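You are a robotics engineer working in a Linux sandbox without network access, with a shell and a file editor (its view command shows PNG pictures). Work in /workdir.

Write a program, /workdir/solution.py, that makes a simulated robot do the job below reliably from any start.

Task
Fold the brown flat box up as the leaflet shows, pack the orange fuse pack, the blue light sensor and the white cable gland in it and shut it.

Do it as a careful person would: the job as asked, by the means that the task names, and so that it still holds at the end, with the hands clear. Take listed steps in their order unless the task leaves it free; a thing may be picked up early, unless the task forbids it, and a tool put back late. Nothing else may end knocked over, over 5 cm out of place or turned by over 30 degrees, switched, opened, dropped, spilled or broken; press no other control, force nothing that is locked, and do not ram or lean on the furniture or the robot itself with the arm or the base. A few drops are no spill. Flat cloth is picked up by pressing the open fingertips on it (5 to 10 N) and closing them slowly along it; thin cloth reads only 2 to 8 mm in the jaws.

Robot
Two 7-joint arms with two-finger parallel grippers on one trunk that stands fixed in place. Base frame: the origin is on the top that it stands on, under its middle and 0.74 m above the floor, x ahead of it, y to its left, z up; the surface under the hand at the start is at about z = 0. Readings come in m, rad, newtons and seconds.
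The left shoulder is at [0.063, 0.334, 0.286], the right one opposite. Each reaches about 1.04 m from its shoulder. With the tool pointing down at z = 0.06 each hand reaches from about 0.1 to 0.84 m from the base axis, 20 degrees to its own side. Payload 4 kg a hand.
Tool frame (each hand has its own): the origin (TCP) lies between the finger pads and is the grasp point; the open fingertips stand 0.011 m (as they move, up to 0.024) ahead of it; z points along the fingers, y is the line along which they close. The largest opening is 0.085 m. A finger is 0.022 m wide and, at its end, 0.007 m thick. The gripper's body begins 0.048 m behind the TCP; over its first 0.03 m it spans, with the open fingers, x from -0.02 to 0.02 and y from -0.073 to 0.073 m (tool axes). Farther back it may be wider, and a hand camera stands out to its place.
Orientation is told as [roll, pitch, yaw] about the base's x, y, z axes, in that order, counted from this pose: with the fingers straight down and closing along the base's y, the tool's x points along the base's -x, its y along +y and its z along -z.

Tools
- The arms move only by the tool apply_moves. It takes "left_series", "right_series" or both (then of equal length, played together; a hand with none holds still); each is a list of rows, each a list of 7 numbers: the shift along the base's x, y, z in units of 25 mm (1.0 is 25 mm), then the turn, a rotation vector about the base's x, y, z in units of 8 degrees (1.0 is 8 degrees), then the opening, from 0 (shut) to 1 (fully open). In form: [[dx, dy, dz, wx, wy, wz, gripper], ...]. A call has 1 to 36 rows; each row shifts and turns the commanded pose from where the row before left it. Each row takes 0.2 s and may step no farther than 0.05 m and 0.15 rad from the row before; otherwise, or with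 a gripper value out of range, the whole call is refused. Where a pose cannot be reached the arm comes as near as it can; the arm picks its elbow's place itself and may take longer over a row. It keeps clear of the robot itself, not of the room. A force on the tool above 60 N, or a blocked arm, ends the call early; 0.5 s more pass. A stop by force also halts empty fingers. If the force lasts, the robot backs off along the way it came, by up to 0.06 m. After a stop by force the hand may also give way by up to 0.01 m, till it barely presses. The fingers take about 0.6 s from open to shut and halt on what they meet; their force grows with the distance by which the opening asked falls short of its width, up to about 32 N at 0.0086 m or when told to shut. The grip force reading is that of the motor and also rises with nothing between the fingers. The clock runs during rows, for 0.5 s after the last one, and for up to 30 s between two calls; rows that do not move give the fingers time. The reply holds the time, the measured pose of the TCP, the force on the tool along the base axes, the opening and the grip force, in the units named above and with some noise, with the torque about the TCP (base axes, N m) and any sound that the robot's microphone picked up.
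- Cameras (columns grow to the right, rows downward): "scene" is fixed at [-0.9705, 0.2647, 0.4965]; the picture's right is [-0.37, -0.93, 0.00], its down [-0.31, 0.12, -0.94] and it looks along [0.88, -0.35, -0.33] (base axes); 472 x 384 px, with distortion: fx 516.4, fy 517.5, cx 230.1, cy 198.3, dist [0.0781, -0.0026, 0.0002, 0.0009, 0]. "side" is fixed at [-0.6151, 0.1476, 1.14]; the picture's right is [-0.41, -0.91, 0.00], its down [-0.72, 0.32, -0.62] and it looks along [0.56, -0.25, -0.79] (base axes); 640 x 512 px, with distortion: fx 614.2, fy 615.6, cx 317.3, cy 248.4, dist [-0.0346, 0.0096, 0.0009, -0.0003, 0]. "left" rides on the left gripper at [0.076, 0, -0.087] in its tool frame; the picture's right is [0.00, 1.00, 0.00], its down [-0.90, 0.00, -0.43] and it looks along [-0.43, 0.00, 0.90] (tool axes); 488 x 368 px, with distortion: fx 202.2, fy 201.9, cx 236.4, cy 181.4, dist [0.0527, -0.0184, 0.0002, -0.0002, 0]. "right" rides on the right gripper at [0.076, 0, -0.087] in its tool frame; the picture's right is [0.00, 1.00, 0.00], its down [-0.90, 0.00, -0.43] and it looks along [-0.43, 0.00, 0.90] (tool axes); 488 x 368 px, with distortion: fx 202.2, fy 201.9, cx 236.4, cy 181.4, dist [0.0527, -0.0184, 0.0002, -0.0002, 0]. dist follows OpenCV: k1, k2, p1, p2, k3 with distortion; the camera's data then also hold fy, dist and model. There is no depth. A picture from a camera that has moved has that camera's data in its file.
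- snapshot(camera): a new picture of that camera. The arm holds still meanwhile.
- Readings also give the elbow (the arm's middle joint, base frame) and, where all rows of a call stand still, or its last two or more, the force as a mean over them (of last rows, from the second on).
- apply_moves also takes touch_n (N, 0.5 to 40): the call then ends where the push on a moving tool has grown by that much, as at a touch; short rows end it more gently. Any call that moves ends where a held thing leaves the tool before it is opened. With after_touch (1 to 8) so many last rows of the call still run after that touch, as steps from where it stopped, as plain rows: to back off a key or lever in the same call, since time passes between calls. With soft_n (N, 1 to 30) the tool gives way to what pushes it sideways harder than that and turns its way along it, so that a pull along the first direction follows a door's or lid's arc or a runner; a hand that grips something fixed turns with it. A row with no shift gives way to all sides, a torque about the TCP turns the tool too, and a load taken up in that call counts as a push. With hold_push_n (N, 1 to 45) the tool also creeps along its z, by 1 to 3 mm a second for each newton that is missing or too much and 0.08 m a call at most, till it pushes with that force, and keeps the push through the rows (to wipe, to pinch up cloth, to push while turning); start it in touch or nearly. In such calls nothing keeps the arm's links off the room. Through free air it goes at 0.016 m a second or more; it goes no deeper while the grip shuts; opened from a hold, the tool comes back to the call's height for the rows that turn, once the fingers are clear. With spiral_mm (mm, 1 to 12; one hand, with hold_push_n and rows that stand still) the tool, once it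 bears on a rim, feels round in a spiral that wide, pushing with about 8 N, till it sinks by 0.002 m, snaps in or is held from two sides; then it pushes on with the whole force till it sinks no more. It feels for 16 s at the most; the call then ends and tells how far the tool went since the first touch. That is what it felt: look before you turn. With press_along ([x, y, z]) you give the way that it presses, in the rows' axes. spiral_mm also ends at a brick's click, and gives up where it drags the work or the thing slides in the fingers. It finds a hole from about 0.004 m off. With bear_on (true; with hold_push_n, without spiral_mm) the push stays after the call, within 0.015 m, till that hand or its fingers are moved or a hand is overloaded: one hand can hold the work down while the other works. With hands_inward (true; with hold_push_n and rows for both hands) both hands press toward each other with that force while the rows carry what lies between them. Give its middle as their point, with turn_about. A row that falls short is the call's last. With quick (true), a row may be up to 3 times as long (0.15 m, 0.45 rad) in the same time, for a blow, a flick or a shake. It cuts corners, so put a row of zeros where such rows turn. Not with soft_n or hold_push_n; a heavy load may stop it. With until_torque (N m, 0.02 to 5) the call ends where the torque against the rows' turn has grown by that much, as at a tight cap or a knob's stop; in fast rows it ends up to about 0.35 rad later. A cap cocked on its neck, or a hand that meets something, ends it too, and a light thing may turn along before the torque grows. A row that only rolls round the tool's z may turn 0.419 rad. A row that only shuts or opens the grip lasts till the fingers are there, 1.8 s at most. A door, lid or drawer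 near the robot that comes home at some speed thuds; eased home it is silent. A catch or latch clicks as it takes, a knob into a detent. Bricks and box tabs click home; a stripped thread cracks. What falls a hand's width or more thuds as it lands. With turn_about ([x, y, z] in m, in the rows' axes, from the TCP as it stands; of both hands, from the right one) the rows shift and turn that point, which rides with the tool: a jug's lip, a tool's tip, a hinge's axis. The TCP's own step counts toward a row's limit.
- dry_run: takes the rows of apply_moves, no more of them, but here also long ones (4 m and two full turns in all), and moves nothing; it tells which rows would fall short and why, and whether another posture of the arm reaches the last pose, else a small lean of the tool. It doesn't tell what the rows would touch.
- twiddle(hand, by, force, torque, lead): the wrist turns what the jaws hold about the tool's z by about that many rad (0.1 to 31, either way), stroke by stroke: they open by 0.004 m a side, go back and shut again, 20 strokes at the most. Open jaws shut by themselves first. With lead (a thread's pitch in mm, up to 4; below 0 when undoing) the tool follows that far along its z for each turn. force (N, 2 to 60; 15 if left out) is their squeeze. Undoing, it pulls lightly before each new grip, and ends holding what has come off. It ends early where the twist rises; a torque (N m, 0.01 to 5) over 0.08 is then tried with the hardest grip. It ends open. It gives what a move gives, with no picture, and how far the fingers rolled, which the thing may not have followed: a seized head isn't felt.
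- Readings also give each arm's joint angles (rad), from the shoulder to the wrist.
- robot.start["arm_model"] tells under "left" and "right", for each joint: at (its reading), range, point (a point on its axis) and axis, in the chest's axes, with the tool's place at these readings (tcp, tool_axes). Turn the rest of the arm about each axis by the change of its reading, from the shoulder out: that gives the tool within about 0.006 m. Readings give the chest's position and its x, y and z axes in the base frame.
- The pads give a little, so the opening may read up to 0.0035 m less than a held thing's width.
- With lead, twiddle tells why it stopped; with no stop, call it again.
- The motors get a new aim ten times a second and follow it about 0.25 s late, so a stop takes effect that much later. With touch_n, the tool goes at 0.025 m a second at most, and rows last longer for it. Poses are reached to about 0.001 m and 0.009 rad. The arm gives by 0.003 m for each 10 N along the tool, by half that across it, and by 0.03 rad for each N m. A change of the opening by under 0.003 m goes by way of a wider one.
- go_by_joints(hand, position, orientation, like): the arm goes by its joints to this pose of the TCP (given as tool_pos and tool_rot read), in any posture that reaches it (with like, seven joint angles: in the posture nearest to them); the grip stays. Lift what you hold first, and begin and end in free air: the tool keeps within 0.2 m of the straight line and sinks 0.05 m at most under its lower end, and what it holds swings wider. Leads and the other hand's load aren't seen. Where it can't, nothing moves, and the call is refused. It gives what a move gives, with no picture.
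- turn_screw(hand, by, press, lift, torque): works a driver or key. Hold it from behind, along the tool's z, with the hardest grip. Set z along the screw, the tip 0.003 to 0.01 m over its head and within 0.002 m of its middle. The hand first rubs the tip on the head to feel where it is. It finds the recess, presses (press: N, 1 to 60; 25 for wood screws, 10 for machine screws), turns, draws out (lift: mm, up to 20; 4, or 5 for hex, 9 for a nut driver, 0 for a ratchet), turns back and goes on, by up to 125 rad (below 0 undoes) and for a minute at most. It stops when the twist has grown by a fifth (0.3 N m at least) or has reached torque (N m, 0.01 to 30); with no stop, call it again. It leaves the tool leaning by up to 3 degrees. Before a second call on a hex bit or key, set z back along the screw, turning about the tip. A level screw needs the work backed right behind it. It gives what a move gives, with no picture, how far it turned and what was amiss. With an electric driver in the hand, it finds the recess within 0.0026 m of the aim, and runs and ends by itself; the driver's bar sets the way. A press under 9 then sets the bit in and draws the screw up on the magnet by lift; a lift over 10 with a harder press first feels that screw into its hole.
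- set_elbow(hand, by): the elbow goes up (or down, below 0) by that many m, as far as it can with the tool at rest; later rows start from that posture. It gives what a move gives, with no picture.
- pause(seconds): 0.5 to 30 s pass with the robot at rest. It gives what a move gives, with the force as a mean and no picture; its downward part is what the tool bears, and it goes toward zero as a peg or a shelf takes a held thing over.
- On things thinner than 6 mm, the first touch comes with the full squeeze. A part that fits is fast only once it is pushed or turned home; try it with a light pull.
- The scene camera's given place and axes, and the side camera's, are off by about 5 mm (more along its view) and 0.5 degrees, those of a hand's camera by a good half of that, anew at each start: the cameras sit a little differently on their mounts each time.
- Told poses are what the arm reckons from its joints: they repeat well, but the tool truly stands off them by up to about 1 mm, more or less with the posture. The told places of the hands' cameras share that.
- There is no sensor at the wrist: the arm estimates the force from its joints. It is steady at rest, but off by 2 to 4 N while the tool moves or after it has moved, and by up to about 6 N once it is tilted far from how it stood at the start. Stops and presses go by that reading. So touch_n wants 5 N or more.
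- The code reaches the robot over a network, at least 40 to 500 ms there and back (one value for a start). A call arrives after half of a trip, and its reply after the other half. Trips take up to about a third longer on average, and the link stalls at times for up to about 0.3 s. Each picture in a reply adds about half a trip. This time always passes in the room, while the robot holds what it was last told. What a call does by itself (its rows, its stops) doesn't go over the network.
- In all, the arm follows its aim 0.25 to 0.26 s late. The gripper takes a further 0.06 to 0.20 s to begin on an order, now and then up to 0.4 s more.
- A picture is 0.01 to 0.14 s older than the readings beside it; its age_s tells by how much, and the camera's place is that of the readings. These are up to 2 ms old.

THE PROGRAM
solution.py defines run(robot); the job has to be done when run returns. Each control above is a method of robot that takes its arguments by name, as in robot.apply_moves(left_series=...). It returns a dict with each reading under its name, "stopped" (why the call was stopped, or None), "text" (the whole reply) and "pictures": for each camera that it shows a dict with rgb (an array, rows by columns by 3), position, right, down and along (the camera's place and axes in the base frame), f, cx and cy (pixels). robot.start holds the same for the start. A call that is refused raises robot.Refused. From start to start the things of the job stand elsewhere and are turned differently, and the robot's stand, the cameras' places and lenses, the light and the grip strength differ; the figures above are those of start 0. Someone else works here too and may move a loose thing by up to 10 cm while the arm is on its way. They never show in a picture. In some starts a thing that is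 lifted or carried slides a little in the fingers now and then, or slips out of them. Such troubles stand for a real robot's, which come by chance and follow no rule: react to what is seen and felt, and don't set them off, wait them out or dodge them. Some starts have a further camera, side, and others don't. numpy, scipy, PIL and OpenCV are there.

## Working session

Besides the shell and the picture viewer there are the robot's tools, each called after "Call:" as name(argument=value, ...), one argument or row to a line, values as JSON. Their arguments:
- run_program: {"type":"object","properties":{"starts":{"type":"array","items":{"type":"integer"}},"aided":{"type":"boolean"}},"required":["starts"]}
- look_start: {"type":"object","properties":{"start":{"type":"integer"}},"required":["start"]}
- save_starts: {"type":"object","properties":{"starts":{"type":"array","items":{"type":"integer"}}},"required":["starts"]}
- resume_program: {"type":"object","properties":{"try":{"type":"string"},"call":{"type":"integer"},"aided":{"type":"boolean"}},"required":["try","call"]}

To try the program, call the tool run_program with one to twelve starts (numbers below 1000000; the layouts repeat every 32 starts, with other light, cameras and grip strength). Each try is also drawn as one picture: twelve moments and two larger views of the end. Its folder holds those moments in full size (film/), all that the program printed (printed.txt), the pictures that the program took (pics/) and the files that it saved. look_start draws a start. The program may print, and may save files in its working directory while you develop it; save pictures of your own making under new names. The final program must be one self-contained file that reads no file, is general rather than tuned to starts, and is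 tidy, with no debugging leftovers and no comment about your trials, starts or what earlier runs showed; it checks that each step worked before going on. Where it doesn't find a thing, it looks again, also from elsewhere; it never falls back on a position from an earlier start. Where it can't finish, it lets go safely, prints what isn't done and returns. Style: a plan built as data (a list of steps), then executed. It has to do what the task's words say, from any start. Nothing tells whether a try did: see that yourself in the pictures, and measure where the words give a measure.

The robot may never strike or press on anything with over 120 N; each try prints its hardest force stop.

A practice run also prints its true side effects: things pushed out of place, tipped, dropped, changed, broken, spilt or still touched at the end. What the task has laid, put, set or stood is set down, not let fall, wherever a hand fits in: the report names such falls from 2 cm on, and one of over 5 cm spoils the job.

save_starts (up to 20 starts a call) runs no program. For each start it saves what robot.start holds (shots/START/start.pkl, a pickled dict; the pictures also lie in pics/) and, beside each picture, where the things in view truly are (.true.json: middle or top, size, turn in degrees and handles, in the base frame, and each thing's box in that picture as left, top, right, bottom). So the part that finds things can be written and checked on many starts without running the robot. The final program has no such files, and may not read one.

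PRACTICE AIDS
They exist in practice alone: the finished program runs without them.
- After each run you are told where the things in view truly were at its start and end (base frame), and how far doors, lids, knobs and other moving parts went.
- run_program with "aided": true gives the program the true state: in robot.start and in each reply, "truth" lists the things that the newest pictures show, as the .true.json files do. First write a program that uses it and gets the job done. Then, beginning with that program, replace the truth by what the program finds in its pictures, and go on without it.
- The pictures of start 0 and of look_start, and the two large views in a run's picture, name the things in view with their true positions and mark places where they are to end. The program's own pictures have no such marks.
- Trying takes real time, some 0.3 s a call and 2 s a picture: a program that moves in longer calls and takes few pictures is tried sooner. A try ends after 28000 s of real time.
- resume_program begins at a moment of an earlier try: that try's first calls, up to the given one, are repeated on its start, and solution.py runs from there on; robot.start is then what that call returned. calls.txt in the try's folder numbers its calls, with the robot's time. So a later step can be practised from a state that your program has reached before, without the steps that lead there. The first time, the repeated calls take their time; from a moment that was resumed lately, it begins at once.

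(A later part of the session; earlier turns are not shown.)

```bash
cd /workdir; for s in 1 7 13 9; do echo "#### $s"; ./seg 051_start$s 5 45 210 | grep -v "fit \|snaps\|go_by"; done
```

```text
#### 1
== 5 crease the front wall call 166 t342 wall 637
 bring ease 0.81 box [ 546 -103 44] [('l', 12, 0.12, 'z', [-0.39, -0.23, -0.89], 'x', [0.8, 0.4, -0.5]), ('r', 9, 0.25, 'z', [0.42, 0.0, -0.91], 'x', [0.0, -1.0, 0.0])]
 #171 t354 l[ 22 32.2 122.5] w0 F[-0 0 -1] r[ -2.6 -208.2 117.7] w0 F[-1 1 -0]
 #172 t355 l[21.6 32.6 78.2] w0 F[-1 0 0]
 #173 t358 l[21.2 32.5 20.8] w0 F[ 0 0 -1]
 #174 t360 l[21.8 32.9 7.6] w0 F[1 1 1]
 #175 t361 l[21.1 32.5 7.3] w0 F[ 2 4 12]
 #176 t362 l[22 32.5 7.3] w0 F[ 4 10 26] Y=-463
 #177 t363 l[22 32.5 7.3] w0 F[ 2 5 28]
 #178 t364 l[21.2 33.1 7.4] w0 F[ 1 4 32] X=315
 #179 t365 (lF[ 1 4 32]) r[ -0.3 -203.5 73 ] w0 F[-2 1 -0]
 #180 t368 (lF[ 1 4 31]) r[ -0.9 -203.3 9.2] w0 F[-2 2 -1]
 #181 t370 (lF[ 0 4 32]) r[ 2.2 -198.8 4.5] w0 F[ -1 -14 -0]
 #182 t371 (lF[ 0 4 32]) r[ 1 -198.9 4.9] w0 F[ -1 -15 -0]
 #183 t371 (lF[ 0 6 34]) r[ 1 -199 5.5] w0 F[ -2 -16 -1] iw=2 X=313
 #184 t378 (lF[ 1 7 34]) r[ 0.8 -154.6 51.9] w0 F[-4 -3 6] wt=13 iw=72
 #185 t383 pause (lF[ 1 6 33]) iw=73
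 #186 t384 (lF[ 0 6 33]) r[ 3.9 -209.3 64.5] w0 F[-3 2 0] wt=2 iw=40
 #187 t387 (lF[ 0 6 33]) r[ 3.2 -195.9 12.8] w0 F[-0 1 -1]
 #188 t395 (lF[ 0 5 33]) r[ 2.7 -99.5 44.9] w0 F[-0 1 -1] fw=7 iw=43
 #189 t400 pause (lF[ 0 5 33])
 #190 t404 (lF[ 0 5 33]) r[ 3.7 -188.9 117.7] w0 F[-2 2 -1]
 #191 t406 l[21.5 33.6 11.7] w0 F[-1 -0 -1] Y=-460
 #192 t407 l[ 22.1 33.5 122.7] w0 F[ 0 -0 -2]
 hinges {'fw': (-2, 6.8), 'wt': (61, 2.4)} lead 1195
 hinges {'fw': (-2, 6.8), 'wt': (61, 2.4)} lead 1229
 check True
#### 7
== 5 crease the front wall call 147 t374 wall 633
 bring ease 0.81 box [ 546 -111 60] [('l', 18, 0.25, 'z', [-0.05, -0.42, -0.91], 'x', [0.0, -0.9, 0.4])]
 #151 t392 l[102.4 1.2 120.7] w36 F[-2 0 -1]
 #153 t394 l[103.2 0.4 120.6] w36 F[-1 -0 -0]
 #154 t396 l[100.8 -0.2 76.1] w36 F[-1 1 -1]
 #155 t398 l[98.9 0.3 27.3] w36 F[-1 -0 -0]
 #156 t400 l[98.2 -1 26.9] w3 F[-1 -0 2]
 #157 t405 l[97.5 0.2 26.8] w3 F[-1 1 -0] X=250 Y=-283 yaw=49
 #158 t406 l[98 1.1 26.6] w30 F[-1 0 -1]
 #159 t409 l[103.4 0.7 120.4] w30 F[-1 -0 -0]
 bring ease 0.82 box [377 -24 49] [('l', 8, 0.09, 'z', [-0.22, -0.13, -0.97], 'x', [0.8, 0.5, -0.3]), ('r', 6, 0.1, 'z', [-0.21, 0.0, -0.98], 'x', [0.0, -1.0, 0.0])]
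 #161 t411 l[103.2 0.5 119.5] w0 F[-1 -1 -0]
 #166 t422 l[ 20.5 32.5 120.4] w0 F[-0 1 -0] r[ 0.3 -206.9 116 ] w0 F[-0 0 1]
 #167 t424 l[20.5 32.7 75.6] w0 F[-1 -0 -0]
 #168 t427 l[20.8 32.4 19.2] w0 F[-0 1 -0]
 #169 t429 l[20.7 32.1 5.3] w0 F[0 1 3]
 #170 t430 l[20.7 32 4.9] w0 F[ 3 6 17]
 #171 t432 l[20.3 31.8 4.7] w0 F[ 3 7 30]
 #172 t434 l[20.2 31.8 4.9] w0 F[ 2 3 30]
 #173 t435 (lF[ 2 2 30]) r[ -0.4 -206.9 71.2] w0 F[-1 -0 2]
 #174 t439 (lF[ 2 2 30]) r[ 0.7 -206.5 7.8] w0 F[-1 1 2]
 #175 t441 (lF[ 2 2 30]) r[ 0.6 -199.2 0.8] w0 F[ -3 -14 1]
 #176 t442 (lF[ 3 4 31]) r[ 0.5 -199.4 1.4] w0 F[ -2 -16 1]
 #177 t449 (lF[ 3 5 31]) r[ 1.2 -159 50.3] w0 F[-1 -5 11] wt=12 iw=69 X=248
 #178 t454 pause (lF[ 3 5 31]) (rF[-1 -5 11]) wt=10 iw=71
 #179 t456 (lF[ 2 5 31]) r[ 1.2 -213.7 62.9] w0 F[1 1 1] wt=3 iw=39
 #180 t459 (lF[ 2 5 32]) r[ 1.1 -200.2 10.4] w0 F[2 1 2]
 #181 t467 (lF[ 3 6 32]) r[ 0 -104.3 44 ] w0 F[ 2 -0 1] fw=5 iw=42
 #182 t473 pause (lF[ 3 6 32])
 #183 t477 (lF[ 3 5 31]) r[ 0.9 -193.2 117 ] w0 F[-0 -0 0]
 #184 t479 l[21.1 31.2 9.5] w0 F[-1 1 -0]
 #185 t481 l[ 21.1 31 121 ] w0 F[-0 0 -1]
 hinges {'fw': (-4, 5.1), 'wt': (72, 2.7)} lead 2414
 hinges {'fw': (-7, 5.1), 'wt': (68, 2.7)} lead 862
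 check True
#### 13
== 5 crease the front wall call 185 t432 wall 727
 bring ease 0.42 box [511 38 64] [('l', 24, 0.08, 'z', [-0.0, -0.26, -0.97], 'x', [0.0, 1.0, -0.3]), ('r', 9, 0.25, 'z', [0.42, 0.0, -0.91], 'x', [0.0, -1.0, 0.0])]
 #190 t446 l[ -0.7 39.5 120.3] w0 F[-2 -0 2] r[ 0.7 -209.6 118.2] w0 F[-1 1 -1]
 #191 t448 l[-0.8 39 76.2] w0 F[-2 -1 3]
 #192 t451 l[-0.7 38.9 19.3] w0 F[-3 -2 0]
 #193 t452 l[-1.5 38.3 5.8] w0 F[-1 -1 5]
 #194 t454 l[-0.7 38.5 5.4] w0 F[ 2 1 17]
 #195 t455 l[-0.7 38.5 5.3] w0 F[ 3 2 28]
 #196 t456 l[-0.8 38.4 5.4] w0 F[ 1 1 30]
 #197 t457 l[-0.7 38.4 5.4] w0 F[-1 0 30]
 #198 t459 (lF[-2 0 30]) r[ 2.5 -208.1 73 ] w0 F[-2 1 -1]
 #199 t462 (lF[-2 0 30]) r[ 2.3 -208.2 9.4] w0 F[-1 2 1]
 #200 t464 (lF[-1 0 31]) r[ 1.8 -199.1 3.4] w0 F[ -1 -11 -2]
 #201 t465 (lF[ 0 1 31]) r[ 0.8 -198.3 4.9] w0 F[ -2 -13 0]
 #202 t466 (lF[ 0 3 32]) r[ 0.4 -199 4.9] w0 F[ -1 -15 1]
 #203 t473 (lF[ 1 5 32]) r[ 0.2 -161.3 53.8] w0 F[-2 -8 11] wt=58 iw=16
 #204 t478 pause (lF[ 1 4 32]) (rF[-2 -8 11])
 #205 t480 (lF[ 1 5 32]) r[ 1.8 -213.5 64.9] w0 F[-2 0 -0] wt=31 iw=3
 #206 t482 (lF[ 1 4 32]) r[ 1.9 -200.8 12.2] w0 F[-2 1 -0]
 #207 t490 (lF[ 1 4 32]) r[ 0.5 -104.3 45.5] w0 F[-0 -1 2] fw=13 wt=117 iw=13
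 #208 t496 pause (lF[ 1 3 33])
 #209 t500 (lF[ 1 4 33]) r[ 2.1 -194.3 118.3] w0 F[-0 1 0] fw=9 wt=68 iw=5
 #210 t502 l[ 0.3 37.5 8.8] w0 F[-0 -2 2]
 #211 t503 l[ 0.1 37.2 120.7] w0 F[-1 1 2]
 hinges {'fw': (9, 8.5), 'wt': (76, 68.0)} lead 474
 hinges {'fw': (9, 8.5), 'wt': (74, 68.0)} lead 503
 check True
#### 9
== 5 crease the front wall call 219 t517 wall 918
 bring ease 0.42 box [526 2 60] [('l', 0, 0.1, 'z', [-0.26, 0.0, -0.97], 'x', [1.0, 0.0, -0.3]), ('r', 9, 0.25, 'z', [0.42, 0.0, -0.91], 'x', [0.0, -1.0, 0.0])]
 #225 t537 l[ 27.3 24.6 121.5] w0 F[-1 2 -0] r[ -1.3 -208 118.4] w0 F[ 1 1 -1]
 #226 t538 l[26.9 23.8 76.4] w0 F[1 2 0]
 #227 t541 l[27.4 24.9 19.5] w0 F[-2 0 2]
 #228 t543 l[27.5 24.4 4.7] w0 F[-0 0 3]
 #229 t544 l[27.1 24.7 4.4] w0 F[ 3 5 16]
 #230 t546 l[26.9 24.5 4.3] w0 F[ 4 9 30]
 #231 t547 l[26.9 24.4 4.4] w0 F[ 1 3 30]
 #232 t548 l[27 24.4 4.3] w0 F[-0 2 33]
 #233 t550 (lF[-0 2 33]) r[ -1.1 -206 73 ] w0 F[0 1 0]
 #234 t554 (lF[-0 2 33]) r[ -0.7 -205.9 9.3] w0 F[ 2 1 -1]
 #235 t556 (lF[-1 3 33]) r[ 1.8 -199.6 4.3] w0 F[ 3 -12 -1]
 #236 t557 (lF[-1 4 34]) r[ 1.4 -199.2 4.5] w0 F[ 1 -15 -1]
 #237 t558 (lF[-1 4 34]) r[ -0.2 -199.2 5.1] w0 F[ 1 -16 -1]
 #238 t565 (lF[-1 5 35]) r[ 0.4 -161.1 54.3] w0 F[-3 -6 12] wt=56 iw=19 X=372
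 #239 t570 pause (lF[-0 5 35]) (rF[-3 -6 11])
 #240 t572 (lF[-0 5 35]) r[ 3.7 -212.7 65 ] w0 F[ 1 1 -1] wt=30 iw=6
 #241 t574 (lF[-0 5 35]) r[ 3.6 -199 12.8] w0 F[ 1 3 -0]
 #242 t582 (lF[-0 5 35]) r[ 2.8 -103.3 45.8] w0 F[ 2 -1 1] fw=17 wt=115 iw=16 rfe=89
 #243 t588 pause (lF[-0 5 35])
 #244 t592 (lF[-1 4 34]) r[ 4.4 -192.1 118 ] w0 F[ 1 -1 -1] fw=10 wt=67 iw=8 rfe=87
 #245 t594 l[27.4 24.4 8.6] w0 F[-1 -0 -0]
 #246 t596 l[ 27.5 23.8 120.3] w0 F[-1 1 -0]
 hinges {'fw': (9, 10.1), 'wt': (70, 66.8)} lead 3580
 hinges {'fw': (9, 10.1), 'wt': (70, 66.8)} lead 3524
 check True
```

```bash
cd /workdir && grep -n "def curl_front" -B3 -A18 runs/050_start1/main_copy.py; grep -n "def prise_up" -A32 runs/050_start1/main_copy.py; for s in 4 20 13 22; do echo "#### $s"; ./seg 050_start$s 5 45 210 | grep -v "fit \|snaps\|go_by" | grep "wt=\|iw=\|hinges\| r\[\|bring"; done; cat mech.py | head -70
```

```text
1844-    return holding(25, 25, 15, frozen(EARS_IN)), worker
1845-
1846-
1847:def curl_front(job, roles):
1848-    """Lifts the front strip by its edge, then creases the wall top so that the inner wall will roll in."""
1849-    holder, finger = job.begin(roles)
1850-    hold_down(holder, 27)
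1851-    depth, = bear_on_edges([finger], np.array([188.5]), 12)
1852-    path = []
1853-    for a in (6, 12, 18, 24):
1854-        angles, lengths = a * np.array([1, 1.55, 2.05]), np.array([51, 6.8, 48.6])
1855-        path.append((81.6 + lengths @ cos(angles) - depth * cos(2 * a - 10), lengths @ sin(angles) - 2 - 3 * sin(2 * a)))
1856-    finger.go(*path, (152, 68), (140, 75), (128, 78), speed=3.5)
1857-    job.arms.pause(4)
1858-    finger.go((150, 72), (200, 72), speed=10)
1859-    finger.go((200, 30, 45), (190, 17, 45), speed=20)
1860-    finger.go(*CURL, speed=4.5)
1861-    job.arms.pause(5)
1862-    finger.go(inner_face(32, 100, 33), inner_face(25, 70, 38), (175, 85), (180, HOVER), speed=10)
1863-    let_go(holder)
1864-
1865-
1738:def prise_up(fingers, flat, width, newtons):
1739-    """Starts flat panels folding by pushing on their edges and lifting, then gets the fingers under them.
1740-
1741-    A finger whose panel is up already only braces the box at that panel's foot.
1742-    """
1743-    def lifted(depth, angle):
1744-        slant = max(0, angle - 10)
1745-        return width * cos(angle) - depth * cos(slant), width * sin(angle) - 2 - 11 * sin(slant)
1746-
1747-    def braced(depth, angle):
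1748-        return CARD / 2 - depth * (1 - angle / 40), -2
1749-
1750-    if any(flat):
1751-        depths = bear_on_edges(fingers, np.where(flat, width, CARD / 2), newtons)
1752-        together(fingers, [[(lifted if lies else braced)(depth, angle) for angle in range(5, 41, 5)]
1753-                           for lies, depth in zip(flat, depths)], 3)
1754-        fingers[0].arms.pause(2)
1755-        together(fingers, [[(width - 8, 27), (width + 9, 30)]] * len(fingers), 8)
1756-    together(fingers, [[(width + 9, 30), (width + 9, 1), (width - 7, 1)]] * len(fingers), 8)
1757-
1758-
1759-def crease(finger, width, angle, seconds):
1760-    """Pushes a started panel upright and on to an angle, and holds it there for the crease to set."""
1761-    rising = [(width * cos(a) - 7, 1 + width * (sin(a) - sin(15)) - max(0, a - 45) / 5.5) for a in (25, 35, 45, 60, 75, 90)]
1762-    beyond = [((19 + a / 10) * cos(a), CARD / 2 + (19 + a / 10) * sin(a)) for a in (*range(120, angle - 5, 21), angle)]
1763-    finger.go(*rising, *beyond, speed=6)
1764-    finger.arms.pause(seconds)
1765-    finger.go(*beyond[-2::-1], (-3, 31), (14, 30), speed=10)
1766-
1767-
1768-@cache
1769-def edge_roles(hinge, y, width, state):
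1770-    keys = [(width + 8, HOVER), (width + 8, -2), (-3, 2), (-30, 15), (20, HOVER)]
#### 4
 bring ease 0.64 box [ 504 -112 82] [('l', 6, 0.22, 'z', [-0.62, 0.0, -0.79], 'x', [0.8, 0.0, -0.6]), ('r', 5, 0.01, 'z', [0.0, 0.0, -1.0], 'x', [0.0, -1.0, 0.0])]
 #143 t327 l[ 27.1 24.7 124.9] w0 F[-1 0 -1] r[ 1.2 -208 115.3] w0 F[1 0 0]
 #150 t339 (lF[ 3 2 28]) r[ 1.5 -208 5.8] w0 F[ 0 1 -0]
 #151 t341 (lF[ 2 2 28]) r[ 2.4 -199.6 -0.2] w0 F[ 0 -6 0]
 #152 t342 (lF[ 3 2 28]) r[ 3.1 -199.2 0.2] w0 F[-0 -9 -0] Y=-438
 #153 t343 (lF[ 2 2 28]) r[ 2.6 -199.6 0.6] w0 F[ -1 -11 -1]
 #154 t350 (lF[ 1 2 27]) r[ 3.3 -141.9 78.5] w0 F[ 1 -3 -0] fw=27 wt=49 iw=13
 #156 t357 (lF[ 1 1 27]) r[ 3.9 -212.2 72.2] w0 F[-0 1 -0] fw=10 wt=25 iw=0
 #157 t359 (lF[ 1 1 28]) r[ 3.6 -199.4 9.3] w0 F[ 2 3 -2]
 #158 t367 (lF[ 1 1 28]) r[ 3.8 -104.9 45 ] w0 F[ 1 -4 3] fw=25 wt=115 iw=10 ls=84 lfe=95 rfe=94
 #160 t377 (lF[ 1 0 28]) r[ 4.2 -192.7 116 ] w0 F[ 1 0 -0] fw=15 wt=67 iw=2 lfe=84 rfe=87
 hinges {'fw': (14, 14.6), 'wt': (70, 67.1)} lead 1788
 hinges {'fw': (14, 14.6), 'wt': (70, 67.1)} lead 1788
#### 20
 bring ease 0.34 box [ 539 -107 58] [('l', 4, 0.14, 'z', [-0.45, 0.0, -0.89], 'x', [0.9, 0.0, -0.5]), ('r', 9, 0.25, 'z', [0.42, 0.0, -0.91], 'x', [0.0, -1.0, 0.0])]
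 #180 t367 l[ 25.9 23.3 122.6] w0 F[-1 -2 -0] r[ -1 -208.5 118.1] w0 F[ 1 -2 1]
 #186 t377 (lF[ 2 -0 27]) r[ 0.5 -208.2 8.9] w0 F[-1 -1 1]
 #187 t378 (lF[ 2 1 25]) r[ 3.3 -200.4 2.2] w0 F[ -0 -11 0]
 #188 t379 (lF[ 2 2 27]) r[ 2.9 -200.3 2.8] w0 F[ -1 -12 1]
 #189 t380 (lF[ 2 2 27]) r[ 2.8 -200.2 2.7] w0 F[ -1 -12 1]
 #190 t381 (lF[ 2 1 27]) r[ 2.3 -199.9 2.8] w0 F[ -1 -12 1]
 #191 t388 (lF[ 1 2 26]) r[ 1.6 -144.6 81.7] w0 F[ 0 -3 2] fw=28 wt=45 iw=14 X=302
 #193 t394 (lF[ 1 2 28]) r[ 3.5 -214.4 74.6] w0 F[-1 -0 0] fw=10 wt=22 iw=0
 #194 t397 (lF[ 2 2 28]) r[ 3.4 -201.1 11.7] w0 F[ 1 -0 3]
 #195 t405 (lF[ 1 1 26]) r[ 4.2 -107.1 46.5] w0 F[-0 -6 5] fw=28 wt=114 iw=9 ls=85 lfe=98 rs=82 rfe=98
 #197 t414 (lF[ 2 1 25]) r[ 4.5 -194.5 117 ] w0 F[ 0 -2 1] fw=16 wt=66 iw=2 ls=82 lfe=83 rfe=85
 hinges {'fw': (18, 16.1), 'wt': (63, 65.7)} lead 1075
 hinges {'fw': (18, 16.1), 'wt': (63, 65.7)} lead 1075
#### 13
 bring ease 0.43 box [510 23 65] [('l', 24, 0.08, 'z', [-0.0, -0.26, -0.97], 'x', [0.0, 1.0, -0.3]), ('r', 9, 0.25, 'z', [0.42, 0.0, -0.91], 'x', [0.0, -1.0, 0.0])]
 #206 t478 l[ -0.7 38.8 121 ] w0 F[ 1 -2 2] r[ -2.1 -208.7 117.9] w0 F[-0 -0 -2]
 #213 t490 (lF[ 3 -2 30]) r[ -0.5 -207.9 9.1] w0 F[-0 -1 -0]
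 #214 t492 (lF[ 4 -2 31]) r[ -0.7 -198.2 2 ] w0 F[-1 -6 -0]
 #215 t493 (lF[ 4 -0 30]) r[ 2.2 -199 3.3] w0 F[ -1 -10 -0] X=374 yaw=64
 #216 t494 (lF[ 3 1 30]) r[ 2 -198.8 4.3] w0 F[ -1 -11 -1]
 #217 t495 (lF[ 3 2 31]) r[ 1.7 -198.3 4.2] w0 F[ 0 -13 -0]
 #218 t502 (lF[ 3 3 31]) r[ 3.9 -143 81.3] w0 F[-2 1 1] fw=6 wt=9 X=372
 #220 t510 (lF[ 3 3 30]) r[ 4.6 -214.4 75 ] w0 F[-1 2 1]
 #221 t512 (lF[ 3 3 30]) r[ 4.3 -201.6 12.4] w0 F[-2 3 0]
 #222 t520 (lF[ 2 4 30]) r[ 3 -105.1 45.2] w0 F[ 0 -1 0]
 #224 t530 (lF[ 1 3 30]) r[ 3.8 -194.5 118 ] w0 F[-0 0 -0]
 hinges {'fw': (0, 5.6), 'wt': (18, 8.8)} lead 4611
 hinges {'fw': (7, 5.6), 'wt': (7, 8.8)} lead 4655
 bring ease 1.00 box [508 20 64] [('r', 4, 0.02, 'z', [0.0, 0.0, -1.0], 'x', [1.0, 0.0, 0.0])]
 hinges {'fw': (9, 5.6), 'wt': (2, 8.8)} lead 6586
 hinges {'fw': (9, 5.6), 'wt': (2, 8.8)} lead 6729
 bring ease 0.52 box [507 20 65] [('l', 24, 0.06, 'z', [-0.0, -0.26, -0.97], 'x', [0.0, 1.0, -0.3]), ('r', 9, 0.23, 'z', [0.42, 0.0, -0.91], 'x', [0.0, -1.0, 0.0])]
 #235 t546 l[ -0.6 39.4 121.2] w0 F[-1 -0 2] r[ 2.1 -208.2 117.7] w0 F[-1 0 0]
#### 22
 bring ease 0.70 box [203 80 162] [('r', 58, 0.18, 'z', [0.62, -0.0, -0.79], 'x', [-0.8, 0.0, -0.6]), ('l', 7, 0.12, 'z', [0.21, 0.0, -0.98], 'x', [0.0, -1.0, 0.0])]
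 #154 t346 l[ -2.1 -206.9 116.7] w0 F[-1 0 0] r[-25.7 26.5 124.6] w0 F[-1 0 2]
 #155 t349 r[-25 27.1 23.9] w0 F[-0 -0 3]
 #156 t350 r[-25.3 26.6 9.3] w0 F[-1 -0 7]
 #157 t352 r[-25.3 26.5 8.9] w0 F[-2 2 28]
 #160 t363 l[ -2.4 -139.5 78.9] w0 F[ 0 -2 0] (rF[-3 4 28]) fw=2 wt=8 iw=-2 X=200
 #167 t392 r[-25.7 25.6 13.9] w0 F[-1 1 1]
 #168 t393 r[-25.7 25.8 125.1] w0 F[-1 0 1]
 hinges {'fw': (0, 1.8), 'wt': (9, 8.4)} lead 4074
 hinges {'fw': (0, 1.8), 'wt': (9, 8.4)} lead 4139
 bring ease 1.00 box [205 78 162] [('l', 13, 0.01, 'z', [0.0, 0.0, -1.0], 'x', [0.9, 0.5, 0.0])]
 hinges {'fw': (0, 1.8), 'wt': (9, 8.4)} lead 4769
 hinges {'fw': (0, 1.8), 'wt': (9, 8.4)} lead 4917
 bring ease 0.70 box [203 80 162] [('r', 58, 0.15, 'z', [0.62, -0.0, -0.79], 'x', [-0.8, 0.0, -0.6]), ('l', 7, 0.09, 'z', [0.21, 0.0, -0.98], 'x', [0.0, -1.0, 0.0])]
 #177 t405 l[ -3.3 -203.7 116.4] w0 F[ 0 -1 1] r[-24.7 29.7 125 ] w0 F[-2 1 3]
 #178 t408 r[-24.8 29.9 23.9] w0 F[-1 0 3]
 #179 t409 r[-25.5 29.8 9.4] w0 F[-1 0 5]
 #180 t410 r[-25.5 29.8 8.7] w0 F[-2 1 28]
 #182 t415 l[ -1.6 -198.6 0.4] w0 F[ -0 -16 5] (rF[-3 4 28]) fw=-0 wt=10 iw=0 Y=-88
 #183 t422 l[ -2.2 -136.8 79.8] w0 F[-0 -4 2] (rF[-4 5 29]) fw=46 wt=28 iw=10
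 #185 t429 l[ -2.8 -208.6 73.1] w0 F[1 1 1] (rF[-4 5 29]) fw=22 wt=11 iw=1
from dev import *
def Rx(z,x):
    z=np.array(z,float);z/=np.linalg.norm(z);x=np.array(x,float);x=x-z*(x@z);x/=np.linalg.norm(x)
    return np.array([x,np.cross(z,x),z]).T
def at(d,p,R,w=0.,pt=(0,0,0)):
    """tool point pt (mm, from the tip centre) at box point p"""
    R=d.B@R; return d.W(np.array(p,float)/1000)-R@(np.array(pt)/1000+[0,0,tip(w/1000)]),R,w/1000
def tipat(d,h,pt=(0,0,0)):
    p,R=d.pose(h); return np.round(1000*d.L(p+R@(np.array(pt)/1000+[0,0,tip(d.last[h+'_gripper_width'])])),1)
SHORT={'left side':'LS','right side':'RS','left front ear':'LF','right front ear':'RF','left back ear':'LB','right back ear':'RB','front wall':'fw','wall top':'wt','inner wall':'iw','back wall':'bw','lid':'lid','lid flap':'flap','left lid wing':'LW','right lid wing':'RW'}
def ang(d,*ks):
    b=d.T['box']
    return ' '.join(f"{v}={d.T[k]['now']}"+('' if k in d.seen else '?') for k,v in SHORT.items() if k in d.T and (v in ks or not ks))+f" box {np.round(1000*d.L(b['centre']))} {b['yaw']} {b['tilt']}"
def quiet(d):
    d.show=lambda *a,**k:None
def st(d,h,tag,way,ks=(),pt=(0,0,0),**k):
    d.path(h,list(way),**k)
    o='left' if h=='right' else 'right'
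    print(f"#{d.n} {tag} tip",tipat(d,h,pt),'e',np.round(1000*d.B.T@(d.pose(h)[0]-d.cmd[h][0]),1),'F',np.round(d.B.T@d.force(h),1),'o',np.round(d.B.T@d.force(o)),ang(d,*ks))
def press(d,h,F,F0,axes=(1,1,1),n=4,c=0.5,tol=2,lim=14):
    """bring the force on the tool (box axes) to F"""
    for i in range(n):
        e=(np.array(F,float)-d.B.T@(d.force(h)-F0))*axes
        if np.abs(e).max()<tol: break
        step=-e*c; step*=min(1,lim/np.linalg.norm(step))
        d.go(h,d.cmd[h][0]+d.B@step/1000,v=0.004)
        print('     press',h,tipat(d,h),np.round(d.B.T@(d.force(h)-F0),1))
def cmdtip(d,h,pt=(0,0,0)):
    p,R,w=d.cmd[h]; return 1000*d.L(p+R@(np.array(pt)/1000+[0,0,tip(w)]))
import glob
def keep(d):
    os.makedirs('st',exist_ok=True); pickle.dump((d.cmd,d.T,d.o,d.B,d.last),open(f'st/{d.n}.pkl','wb'))
def start(robot,tr=None,n=None):
    d=D(robot); quiet(d)
    if tr:
        d.cmd,T,d.o,d.B,d.last=pickle.load(open(glob.glob(f'/workdir/runs/{tr}*/st/{n}.pkl')[0],'rb')); d.T={**T,**d.T}; d.n=n
    else: d.boxframe()
    d.show=lambda *a,**k: keep(d)
    return d
def both(d,tag,ways,ks=(),pts=None,v=0.004,w=0.12,**k):
    rows={h:[] for h in ways}
    for i in range(len(next(iter(ways.values())))):
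        n=max(len(d.rows(h,[ways[h][i]],v,w)[0]) for h in ways)
        for h in ways:
            p,R,g=d.cmd[h]; q,Q,gg=ways[h][i]; gg=g if gg is None else gg
            r=Rot.from_matrix(Q@R.T).as_rotvec()
            rows[h]+=[[*map(float,(q-p)/n/0.025),*map(float,np.degrees(r)/n/8),float(np.clip((g+(gg-g)*(j+1)/n)/0.085,0,1))] for j in range(n)]
            d.cmd[h]=[np.array(q),Q,gg]
    for i in range(0,len(rows[h]),36):
        d.last=d.r.apply_moves(**{h+'_series':rows[h][i:i+36] for h in ways},**k); d.n+=1; d.note(d.last)
        odd=[l for l in d.last['text'].split('\n') if not l.startswith(('left_','right_','chest','clock')) and 'joints allow' not in l]
        if d.last['stopped'] or odd: print('   !!',d.last['stopped'],odd)
        if d.last['stopped']:
            for h in ways: d.cmd[h][:2]=d.pose(h)
            break
    keep(d)
    print(f"#{d.n} {tag}",*[f"{h[0]} {tipat(d,h,(pts or {}).get(h,(0,0,0)))} e{np.round(1000*d.B.T@(d.pose(h)[0]-d.cmd[h][0]))} F{np.round(d.B.T@d.force(h))}" for h in ways],ang(d,*ks))
def wait(d,t,*ks):
    d.last=d.r.pause(seconds=t); d.n+=1; d.note(d.last); keep(d); print(f'#{d.n} wait {t}',ang(d,*ks))
```

```bash
cd /workdir && ls runs | awk -F_ '{print $1}' | uniq -c | tr '\n' ' '; echo; for s in 4 22 2 3; do echo "#### $s"; ./seg 051_start$s 5 145 210 | grep -v "fit \|snaps\|go_by" | grep "wt=\|iw=\|hinges\|bring\|!!"; done
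```

```text
      1 003       1 004       1 005       1 006       1 007       1 008       1 009       1 010       1 011       1 012       1 013       1 014       1 015       1 016       1 017       1 018       1 019       1 020       1 021       1 022       1 023       1 024       1 025       1 026       1 027       1 028       1 029       1 030       1 031       1 032       1 033       1 034       1 035       1 036       1 037       1 038       1 039       1 040       1 041       1 042       1 043       1 044       1 045       1 046       1 047       3 048       4 049       6 050       8 051 
#### 4
 bring ease 0.75 box [485 -73 77] [('l', 0, 0.09, 'z', [-0.26, 0.0, -0.97], 'x', [1.0, 0.0, -0.3]), ('r', 9, 0.23, 'z', [0.42, 0.0, -0.91], 'x', [0.0, -1.0, 0.0])]
 bring ease 1.00 box [483 -72 77] [('r', 30, 0.34, 'z', [0.0, 0.0, -1.0], 'x', [-0.2, -1.0, 0.0])]
 bring ease 1.00 box [483 -72 77] [('r', 85, 0.01, 'z', [0.0, 0.0, -1.0], 'x', [-0.0, -1.0, 0.0])]
 bring ease 1.00 box [483 -72 77] [('r', 30, 0.31, 'z', [0.0, 0.0, -1.0], 'x', [0.2, -1.0, 0.0])]
 bring ease 0.71 box [483 -72 77] [('l', 4, 0.12, 'z', [-0.45, 0.0, -0.89], 'x', [0.9, 0.0, -0.5]), ('r', 5, 0.02, 'z', [0.0, 0.0, -1.0], 'x', [0.0, -1.0, 0.0])]
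 #171 t379 (lF[ 3 6 33]) r[ 2.6 -159.6 50.2] w0 F[-2 -4 9] wt=12 iw=68
 #172 t383 pause (lF[ 3 6 33]) (rF[-2 -4 9]) wt=10 iw=71
 #173 t386 (lF[ 3 7 33]) r[ 3.7 -215 62.1] w0 F[1 1 0] wt=2 iw=38
 #175 t396 (lF[ 2 6 32]) r[ 4.6 -104.4 42.3] w0 F[2 0 1] fw=5 iw=44
 hinges {'fw': (-7, 5.4), 'wt': (70, 2.1)} lead 1743
 hinges {'fw': (0, 5.4), 'wt': (52, 2.1)} lead 3656
#### 22
 bring ease 0.79 box [228 62 141] [('r', 108, 0.12, 'z', [-0.39, 0.23, -0.89], 'x', [0.8, -0.4, -0.5]), ('l', 9, 0.19, 'z', [0.42, 0.0, -0.91], 'x', [0.0, -1.0, 0.0])]
 #183 t421 l[ -1.1 -155 51.6] w0 F[ 0 -6 10] (rF[ 4 3 32]) wt=13 iw=71
 #184 t426 pause (lF[-0 -5 9]) (rF[ 4 3 32]) wt=12 iw=73
 #185 t428 l[ -0.5 -210.7 65.4] w0 F[0 1 0] (rF[ 4 3 31]) wt=3 iw=40
 #187 t438 l[ -0.5 -99.8 44.2] w0 F[-0 -1 0] (rF[ 4 2 31]) fw=8 iw=45
 hinges {'fw': (4, 7.9), 'wt': (50, 2.9)} lead 2396
 hinges {'fw': (2, 7.9), 'wt': (52, 2.9)} lead 2822
#### 2
 bring ease 0.33 box [559 -80 50] [('l', 21, 0.14, 'z', [-0.23, -0.39, -0.89], 'x', [-0.4, -0.8, 0.5]), ('r', 9, 0.25, 'z', [0.42, 0.0, -0.91], 'x', [0.0, -1.0, 0.0])]
 #165 t362 l[14.7 37.8 8.5] w0 F[ 1 -0 4] !! stopped in row 1 (left hand): the arm was blocked; the commanded pose is now the measured one
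 hinges {'fw': (0, 0.1), 'wt': (2, -0.0)} lead 5535
 hinges {'fw': (0, 0.1), 'wt': (0, -0.0)} lead 5774
 bring ease 1.00 box [562 -82 49] [('r', 103, 0.02, 'z', [0.0, 0.0, -1.0], 'x', [0.9, -0.5, 0.0])]
 hinges {'fw': (0, 0.1), 'wt': (2, -0.0)} lead 6705
 hinges {'fw': (0, 0.1), 'wt': (0, -0.0)} lead 6738
 bring ease 1.00 box [561 -82 49] [('r', 54, 0.68, 'z', [0.36, -0.35, -0.87], 'x', [0.6, -0.6, 0.5])]
 bring ease 1.00 box [561 -82 49] [('r', 85, 0.03, 'z', [0.0, 0.0, -1.0], 'x', [-0.0, -1.0, 0.0])]
 bring ease 0.37 box [561 -82 49] [('r', 42, 0.52, 'z', [0.18, -0.18, -0.97], 'x', [0.7, -0.7, 0.3])]
 bring ease 1.00 box [561 -82 49] [('r', 15, 0.04, 'z', [-0.05, 0.0, -1.0], 'x', [0.0, -1.0, 0.0])]
 bring ease 1.00 box [ 623 -103 9] [('l', 34, 0.19, 'z', [-0.0, -0.62, -0.79], 'x', [-0.0, -0.8, 0.6]), ('r', 9, 0.19, 'z', [0.42, 0.0, -0.91], 'x', [0.0, -1.0, 0.0])]
 #216 t464 l[ 1.1 40.2 10.1] w0 F[ 2 -0 2] !! stopped in row 3 (left hand): the arm was blocked; the commanded pose is now the measured one
 hinges {'fw': (0, 0.2), 'wt': (0, -0.0)} lead 4878
 hinges {'fw': (0, 0.2), 'wt': (0, -0.0)} lead 5330
 bring ease 1.00 box [ 629 -108 9] [('r', 103, 0.01, 'z', [0.0, 0.0, -1.0], 'x', [0.9, -0.5, 0.0])]
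 hinges {'fw': (0, 0.2), 'wt': (0, -0.0)} lead 5893
 hinges {'fw': (0, 0.2), 'wt': (0, -0.0)} lead 6046
 bring ease 1.00 box [ 628 -108 9] [('r', 15, 0.02, 'z', [-0.05, 0.0, -1.0], 'x', [0.0, -1.0, 0.0])]
 bring ease 1.00 box [565 -83 19] [('l', 30, 0.15, 'z', [-0.0, -0.45, -0.89], 'x', [-0.0, -0.9, 0.5]), ('r', 7, 0.1, 'z', [0.21, 0.0, -0.98], 'x', [0.0, -1.0, 0.0])]
 #250 t530 (lF[ 1 5 30]) r[ 0.6 -153.8 51 ] w0 F[-2 -4 8] wt=14 iw=72
 #251 t535 pause (lF[ 1 4 30]) (rF[-2 -3 8]) wt=12 iw=75
 #252 t537 (lF[ 1 4 30]) r[ 1 -207.9 63.3] w0 F[0 1 1] wt=5 iw=41
 hinges {'fw': (0, 4.9), 'wt': (52, 4.3)} lead 3235
 hinges {'fw': (0, 4.9), 'wt': (52, 4.3)} lead 3291
#### 3
 bring ease 0.07 box [486 23 79] [('r', 22, 1.0, 'z', [-0.09, 0.49, -0.87], 'x', [-0.2, 0.9, 0.5])]
 bring ease 1.00 box [486 23 79] [('r', 36, 0.49, 'z', [0.24, 0.09, -0.97], 'x', [-0.9, -0.3, -0.3])]
 bring ease 0.83 box [486 23 79] [('r', 54, 0.68, 'z', [0.31, -0.39, -0.87], 'x', [0.5, -0.7, 0.5])]
 bring ease 1.00 box [486 23 79] [('r', 15, 0.04, 'z', [-0.05, 0.0, -1.0], 'x', [0.0, -1.0, 0.0])]
 bring ease 1.00 box [ 573 -104 -1] [('l', 40, 0.17, 'z', [0.23, -0.39, -0.89], 'x', [-0.4, 0.8, -0.5]), ('r', 5, 0.02, 'z', [0.0, 0.0, -1.0], 'x', [0.0, -1.0, 0.0])]
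 #203 t482 l[-12.8 39.8 8.3] w0 F[0 1 0] !! stopped in row 2 (left hand): the arm was blocked; the commanded pose is now the measured one
 hinges {'fw': (4, 0.2), 'wt': (-9, 0.0)} lead 4471
 hinges {'fw': (4, 0.2), 'wt': (-9, 0.0)} lead 4568
 bring ease 1.00 box [ 575 -105 -0] [('r', 85, 0.01, 'z', [0.0, 0.0, -1.0], 'x', [-0.0, -1.0, 0.0])]
 hinges {'fw': (4, 0.2), 'wt': (-9, 0.0)} lead 5458
 hinges {'fw': (4, 0.2), 'wt': (-11, 0.0)} lead 5484
 bring ease 0.95 box [ 575 -107 -0] [('l', 40, 0.15, 'z', [0.23, -0.39, -0.89], 'x', [-0.4, 0.8, -0.5]), ('r', 5, 0.01, 'z', [0.0, 0.0, -1.0], 'x', [0.0, -1.0, 0.0])]
 #220 t506 l[-13.8 39.9 8.3] w0 F[-1 2 3] !! stopped in row 1 (left hand): the arm was blocked; the commanded pose is now the measured one
 hinges {'fw': (-4, 0.2), 'wt': (4, 0.0)} lead 4278
 hinges {'fw': (0, 0.2), 'wt': (-4, 0.0)} lead 4310
 bring ease 1.00 box [ 576 -106 -0] [('r', 85, 0.01, 'z', [0.0, 0.0, -1.0], 'x', [-0.0, -1.0, 0.0])]
 hinges {'fw': (4, 0.2), 'wt': (-9, 0.0)} lead 5188
 hinges {'fw': (2, 0.2), 'wt': (-7, 0.0)} lead 5268
 bring ease 1.00 box [ 577 -107 -1] [('r', 15, 0.01, 'z', [-0.05, 0.0, -1.0], 'x', [0.0, -1.0, 0.0])]
 bring ease 1.00 box [641 -89 -10] [('l', 42, 0.2, 'z', [0.31, -0.53, -0.79], 'x', [-0.4, 0.7, -0.6]), ('r', 5, 0.01, 'z', [0.0, 0.0, -1.0], 'x', [0.0, -1.0, 0.0])]
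 #249 t559 l[-13 39.6 10 ] w0 F[-1 2 -2] !! stopped in row 3 (left hand): the arm was blocked; the commanded pose is now the measured one X=393
 hinges {'fw': (2, 0.1), 'wt': (-4, 0.0)} lead 4838
 hinges {'fw': (0, 0.1), 'wt': (-4, 0.0)} lead 4852
 bring ease 1.00 box [642 -87 -10] [('r', 85, 0.01, 'z', [0.0, 0.0, -1.0], 'x', [-0.0, -1.0, 0.0])]
 hinges {'fw': (4, 0.1), 'wt': (-9, 0.0)} lead 5682
 hinges {'fw': (2, 0.1), 'wt': (-7, 0.0)} lead 5533
```

```bash
cd /workdir && ./seg 051_start2 5 14 230; ./seg 051_start3 5 200 230 | grep -B4 -A2 "blocked"; grep -h "blocked" runs/05[01]*/log.txt | cut -c1-220
```

```text
== 5 crease the front wall call 153 t340 wall 582
 bring ease 0.33 box [559 -80 50] [('l', 21, 0.14, 'z', [-0.23, -0.39, -0.89], 'x', [-0.4, -0.8, 0.5]), ('r', 9, 0.25, 'z', [0.42, 0.0, -0.91], 'x', [0.0, -1.0, 0.0])]
 #154 t343 go_by l[ 14.8 36.9 123.5] w0 F[-0 -1 -1]
 #155 t350 go_by r[ 0.1 -208.5 117.8] w0 F[-1 -1 1]
 fit True n133 sh0.79 d0.5 moved [-0.4 0.5 -0.1] err [ 1.4 1.5 -0.6]
 #158 t351 l[ 14.8 37 123 ] w0 F[ 0 -0 0] r[ -0.4 -207.7 117.7] w0 F[-0 -1 1]
 #159 t353 l[14.5 37.8 78.6] w0 F[ 1 -1 1]
 #160 t356 l[14.8 38.1 21.6] w0 F[ 0 -1 1]
 #161 t357 l[14.7 37.7 7.9] w0 F[0 0 4]
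 #162 t358 l[13.9 37.5 7.6] w0 F[ 1 3 13]
 #163 t360 l[14.6 37.3 7.6] w0 F[ 5 7 27] Y=-456
 #164 t361 l[14.5 37.2 7.7] w0 F[ 3 4 31]
 #165 t362 l[14.7 37.8 8.5] w0 F[ 1 -0 4] !! stopped in row 1 (left hand): the arm was blocked; the commanded pose is now the measured one
>> crease the front wall: stopped in row 1 (left hand): the arm was blocked; the commanded pose is now the measured one
 #199 t476 l[-13 40.2 7.4] w0 F[-2 6 13] Y=-481
 #200 t478 l[-13.3 39.8 7.4] w0 F[-3 9 26] Y=-483
 #201 t479 l[-13.2 39.7 7.4] w0 F[-4 7 33]
 #202 t480 l[-13.3 39.7 7.5] w0 F[-1 3 28]
 #203 t482 l[-12.8 39.8 8.3] w0 F[0 1 0] !! stopped in row 2 (left hand): the arm was blocked; the commanded pose is now the measured one
>> crease the front wall: stopped in row 2 (left hand): the arm was blocked; the commanded pose is now the measured one
 #204 t485 l[-12.7 39.8 124.5] w0 F[-1 2 -3]
 hinges {'fw': (4, 0.2), 'wt': (-9, 0.0)} lead 4471
--
 #216 t500 l[-13.4 39.6 7.8] w0 F[1 1 2]
 #217 t502 l[-13.3 39.8 7.7] w0 F[-2 6 12]
 #218 t503 l[-12.8 39.1 7.4] w0 F[-5 9 24]
 #219 t504 l[-12.7 40 7.5] w0 F[-2 6 31] Y=-485
 #220 t506 l[-13.8 39.9 8.3] w0 F[-1 2 3] !! stopped in row 1 (left hand): the arm was blocked; the commanded pose is now the measured one
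>> crease the front wall: stopped in row 1 (left hand): the arm was blocked; the commanded pose is now the measured one
 #221 t509 l[-12.8 39.5 124 ] w0 F[ 2 1 -3]
 hinges {'fw': (-4, 0.2), 'wt': (4, 0.0)} lead 4278
--
 #245 t553 l[-13.3 39.7 23.2] w0 F[-0 0 -0]
 #246 t554 l[-13.3 40.2 9.8] w0 F[-1 1 5]
 #247 t556 l[-13.5 39.7 9.4] w0 F[-3 3 11] Y=-517
 #248 t557 l[-12.8 39.3 9.3] w0 F[-4 8 22]
 #249 t559 l[-13 39.6 10 ] w0 F[-1 2 -2] !! stopped in row 3 (left hand): the arm was blocked; the commanded pose is now the measured one X=393
>> crease the front wall: stopped in row 3 (left hand): the arm was blocked; the commanded pose is now the measured one
 #250 t562 l[-13.6 39.3 124.3] w0 F[ 1 1 -2]
 hinges {'fw': (2, 0.1), 'wt': (-4, 0.0)} lead 4838
   #295 t693 apply  l[-12.7  38.2  10.1] w0 F[-2.  1.  6.] !! stopped in row 1 (left hand): the arm was blocked; the commanded pose is now the measured one lbe=82
>> crease the front wall: stopped in row 1 (left hand): the arm was blocked; the commanded pose is now the measured one
   #165 t362 apply  l[14.7 37.8  8.5] w0 F[ 1. -0.  4.] !! stopped in row 1 (left hand): the arm was blocked; the commanded pose is now the measured one
>> crease the front wall: stopped in row 1 (left hand): the arm was blocked; the commanded pose is now the measured one
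   #216 t464 apply  l[ 1.1 40.2 10.1] w0 F[ 2. -0.  2.] !! stopped in row 3 (left hand): the arm was blocked; the commanded pose is now the measured one
>> crease the front wall: stopped in row 3 (left hand): the arm was blocked; the commanded pose is now the measured one
   #504 t994 apply  l[-0.2 40.4  6.1] w0 F[2. 0. 2.] !! stopped in row 1 (left hand): the arm was blocked (hand on something outside); the commanded pose is now the measured one
>> roll the inner wall in and lock its tabs: stopped in row 1 (left hand): the arm was blocked (hand on something outside); the commanded pose is now the measured one
   #203 t482 apply  l[-12.8  39.8   8.3] w0 F[0. 1. 0.] !! stopped in row 2 (left hand): the arm was blocked; the commanded pose is now the measured one
>> crease the front wall: stopped in row 2 (left hand): the arm was blocked; the commanded pose is now the measured one
   #220 t506 apply  l[-13.8  39.9   8.3] w0 F[-1.  2.  3.] !! stopped in row 1 (left hand): the arm was blocked; the commanded pose is now the measured one
>> crease the front wall: stopped in row 1 (left hand): the arm was blocked; the commanded pose is now the measured one
   #249 t559 apply  l[-13.   39.6  10. ] w0 F[-1.  2. -2.] !! stopped in row 3 (left hand): the arm was blocked; the commanded pose is now the measured one X=393
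>> crease the front wall: stopped in row 3 (left hand): the arm was blocked; the commanded pose is now the measured one
   #471 t1004 apply  l[-12.7  39.9   9.7] w0 F[0. 2. 1.] !! stopped in row 1 (left hand): the arm was blocked; the commanded pose is now the measured one lbe=84
>> roll the inner wall in and lock its tabs: stopped in row 1 (left hand): the arm was blocked; the commanded pose is now the measured one
   #411 t978 apply  l[14.  40.9  9.6] w0 F[-1.  0.  2.] !! stopped in row 2 (left hand): the arm was blocked; the commanded pose is now the measured one
>> roll the inner wall in and lock its tabs: stopped in row 2 (left hand): the arm was blocked; the commanded pose is now the measured one
```

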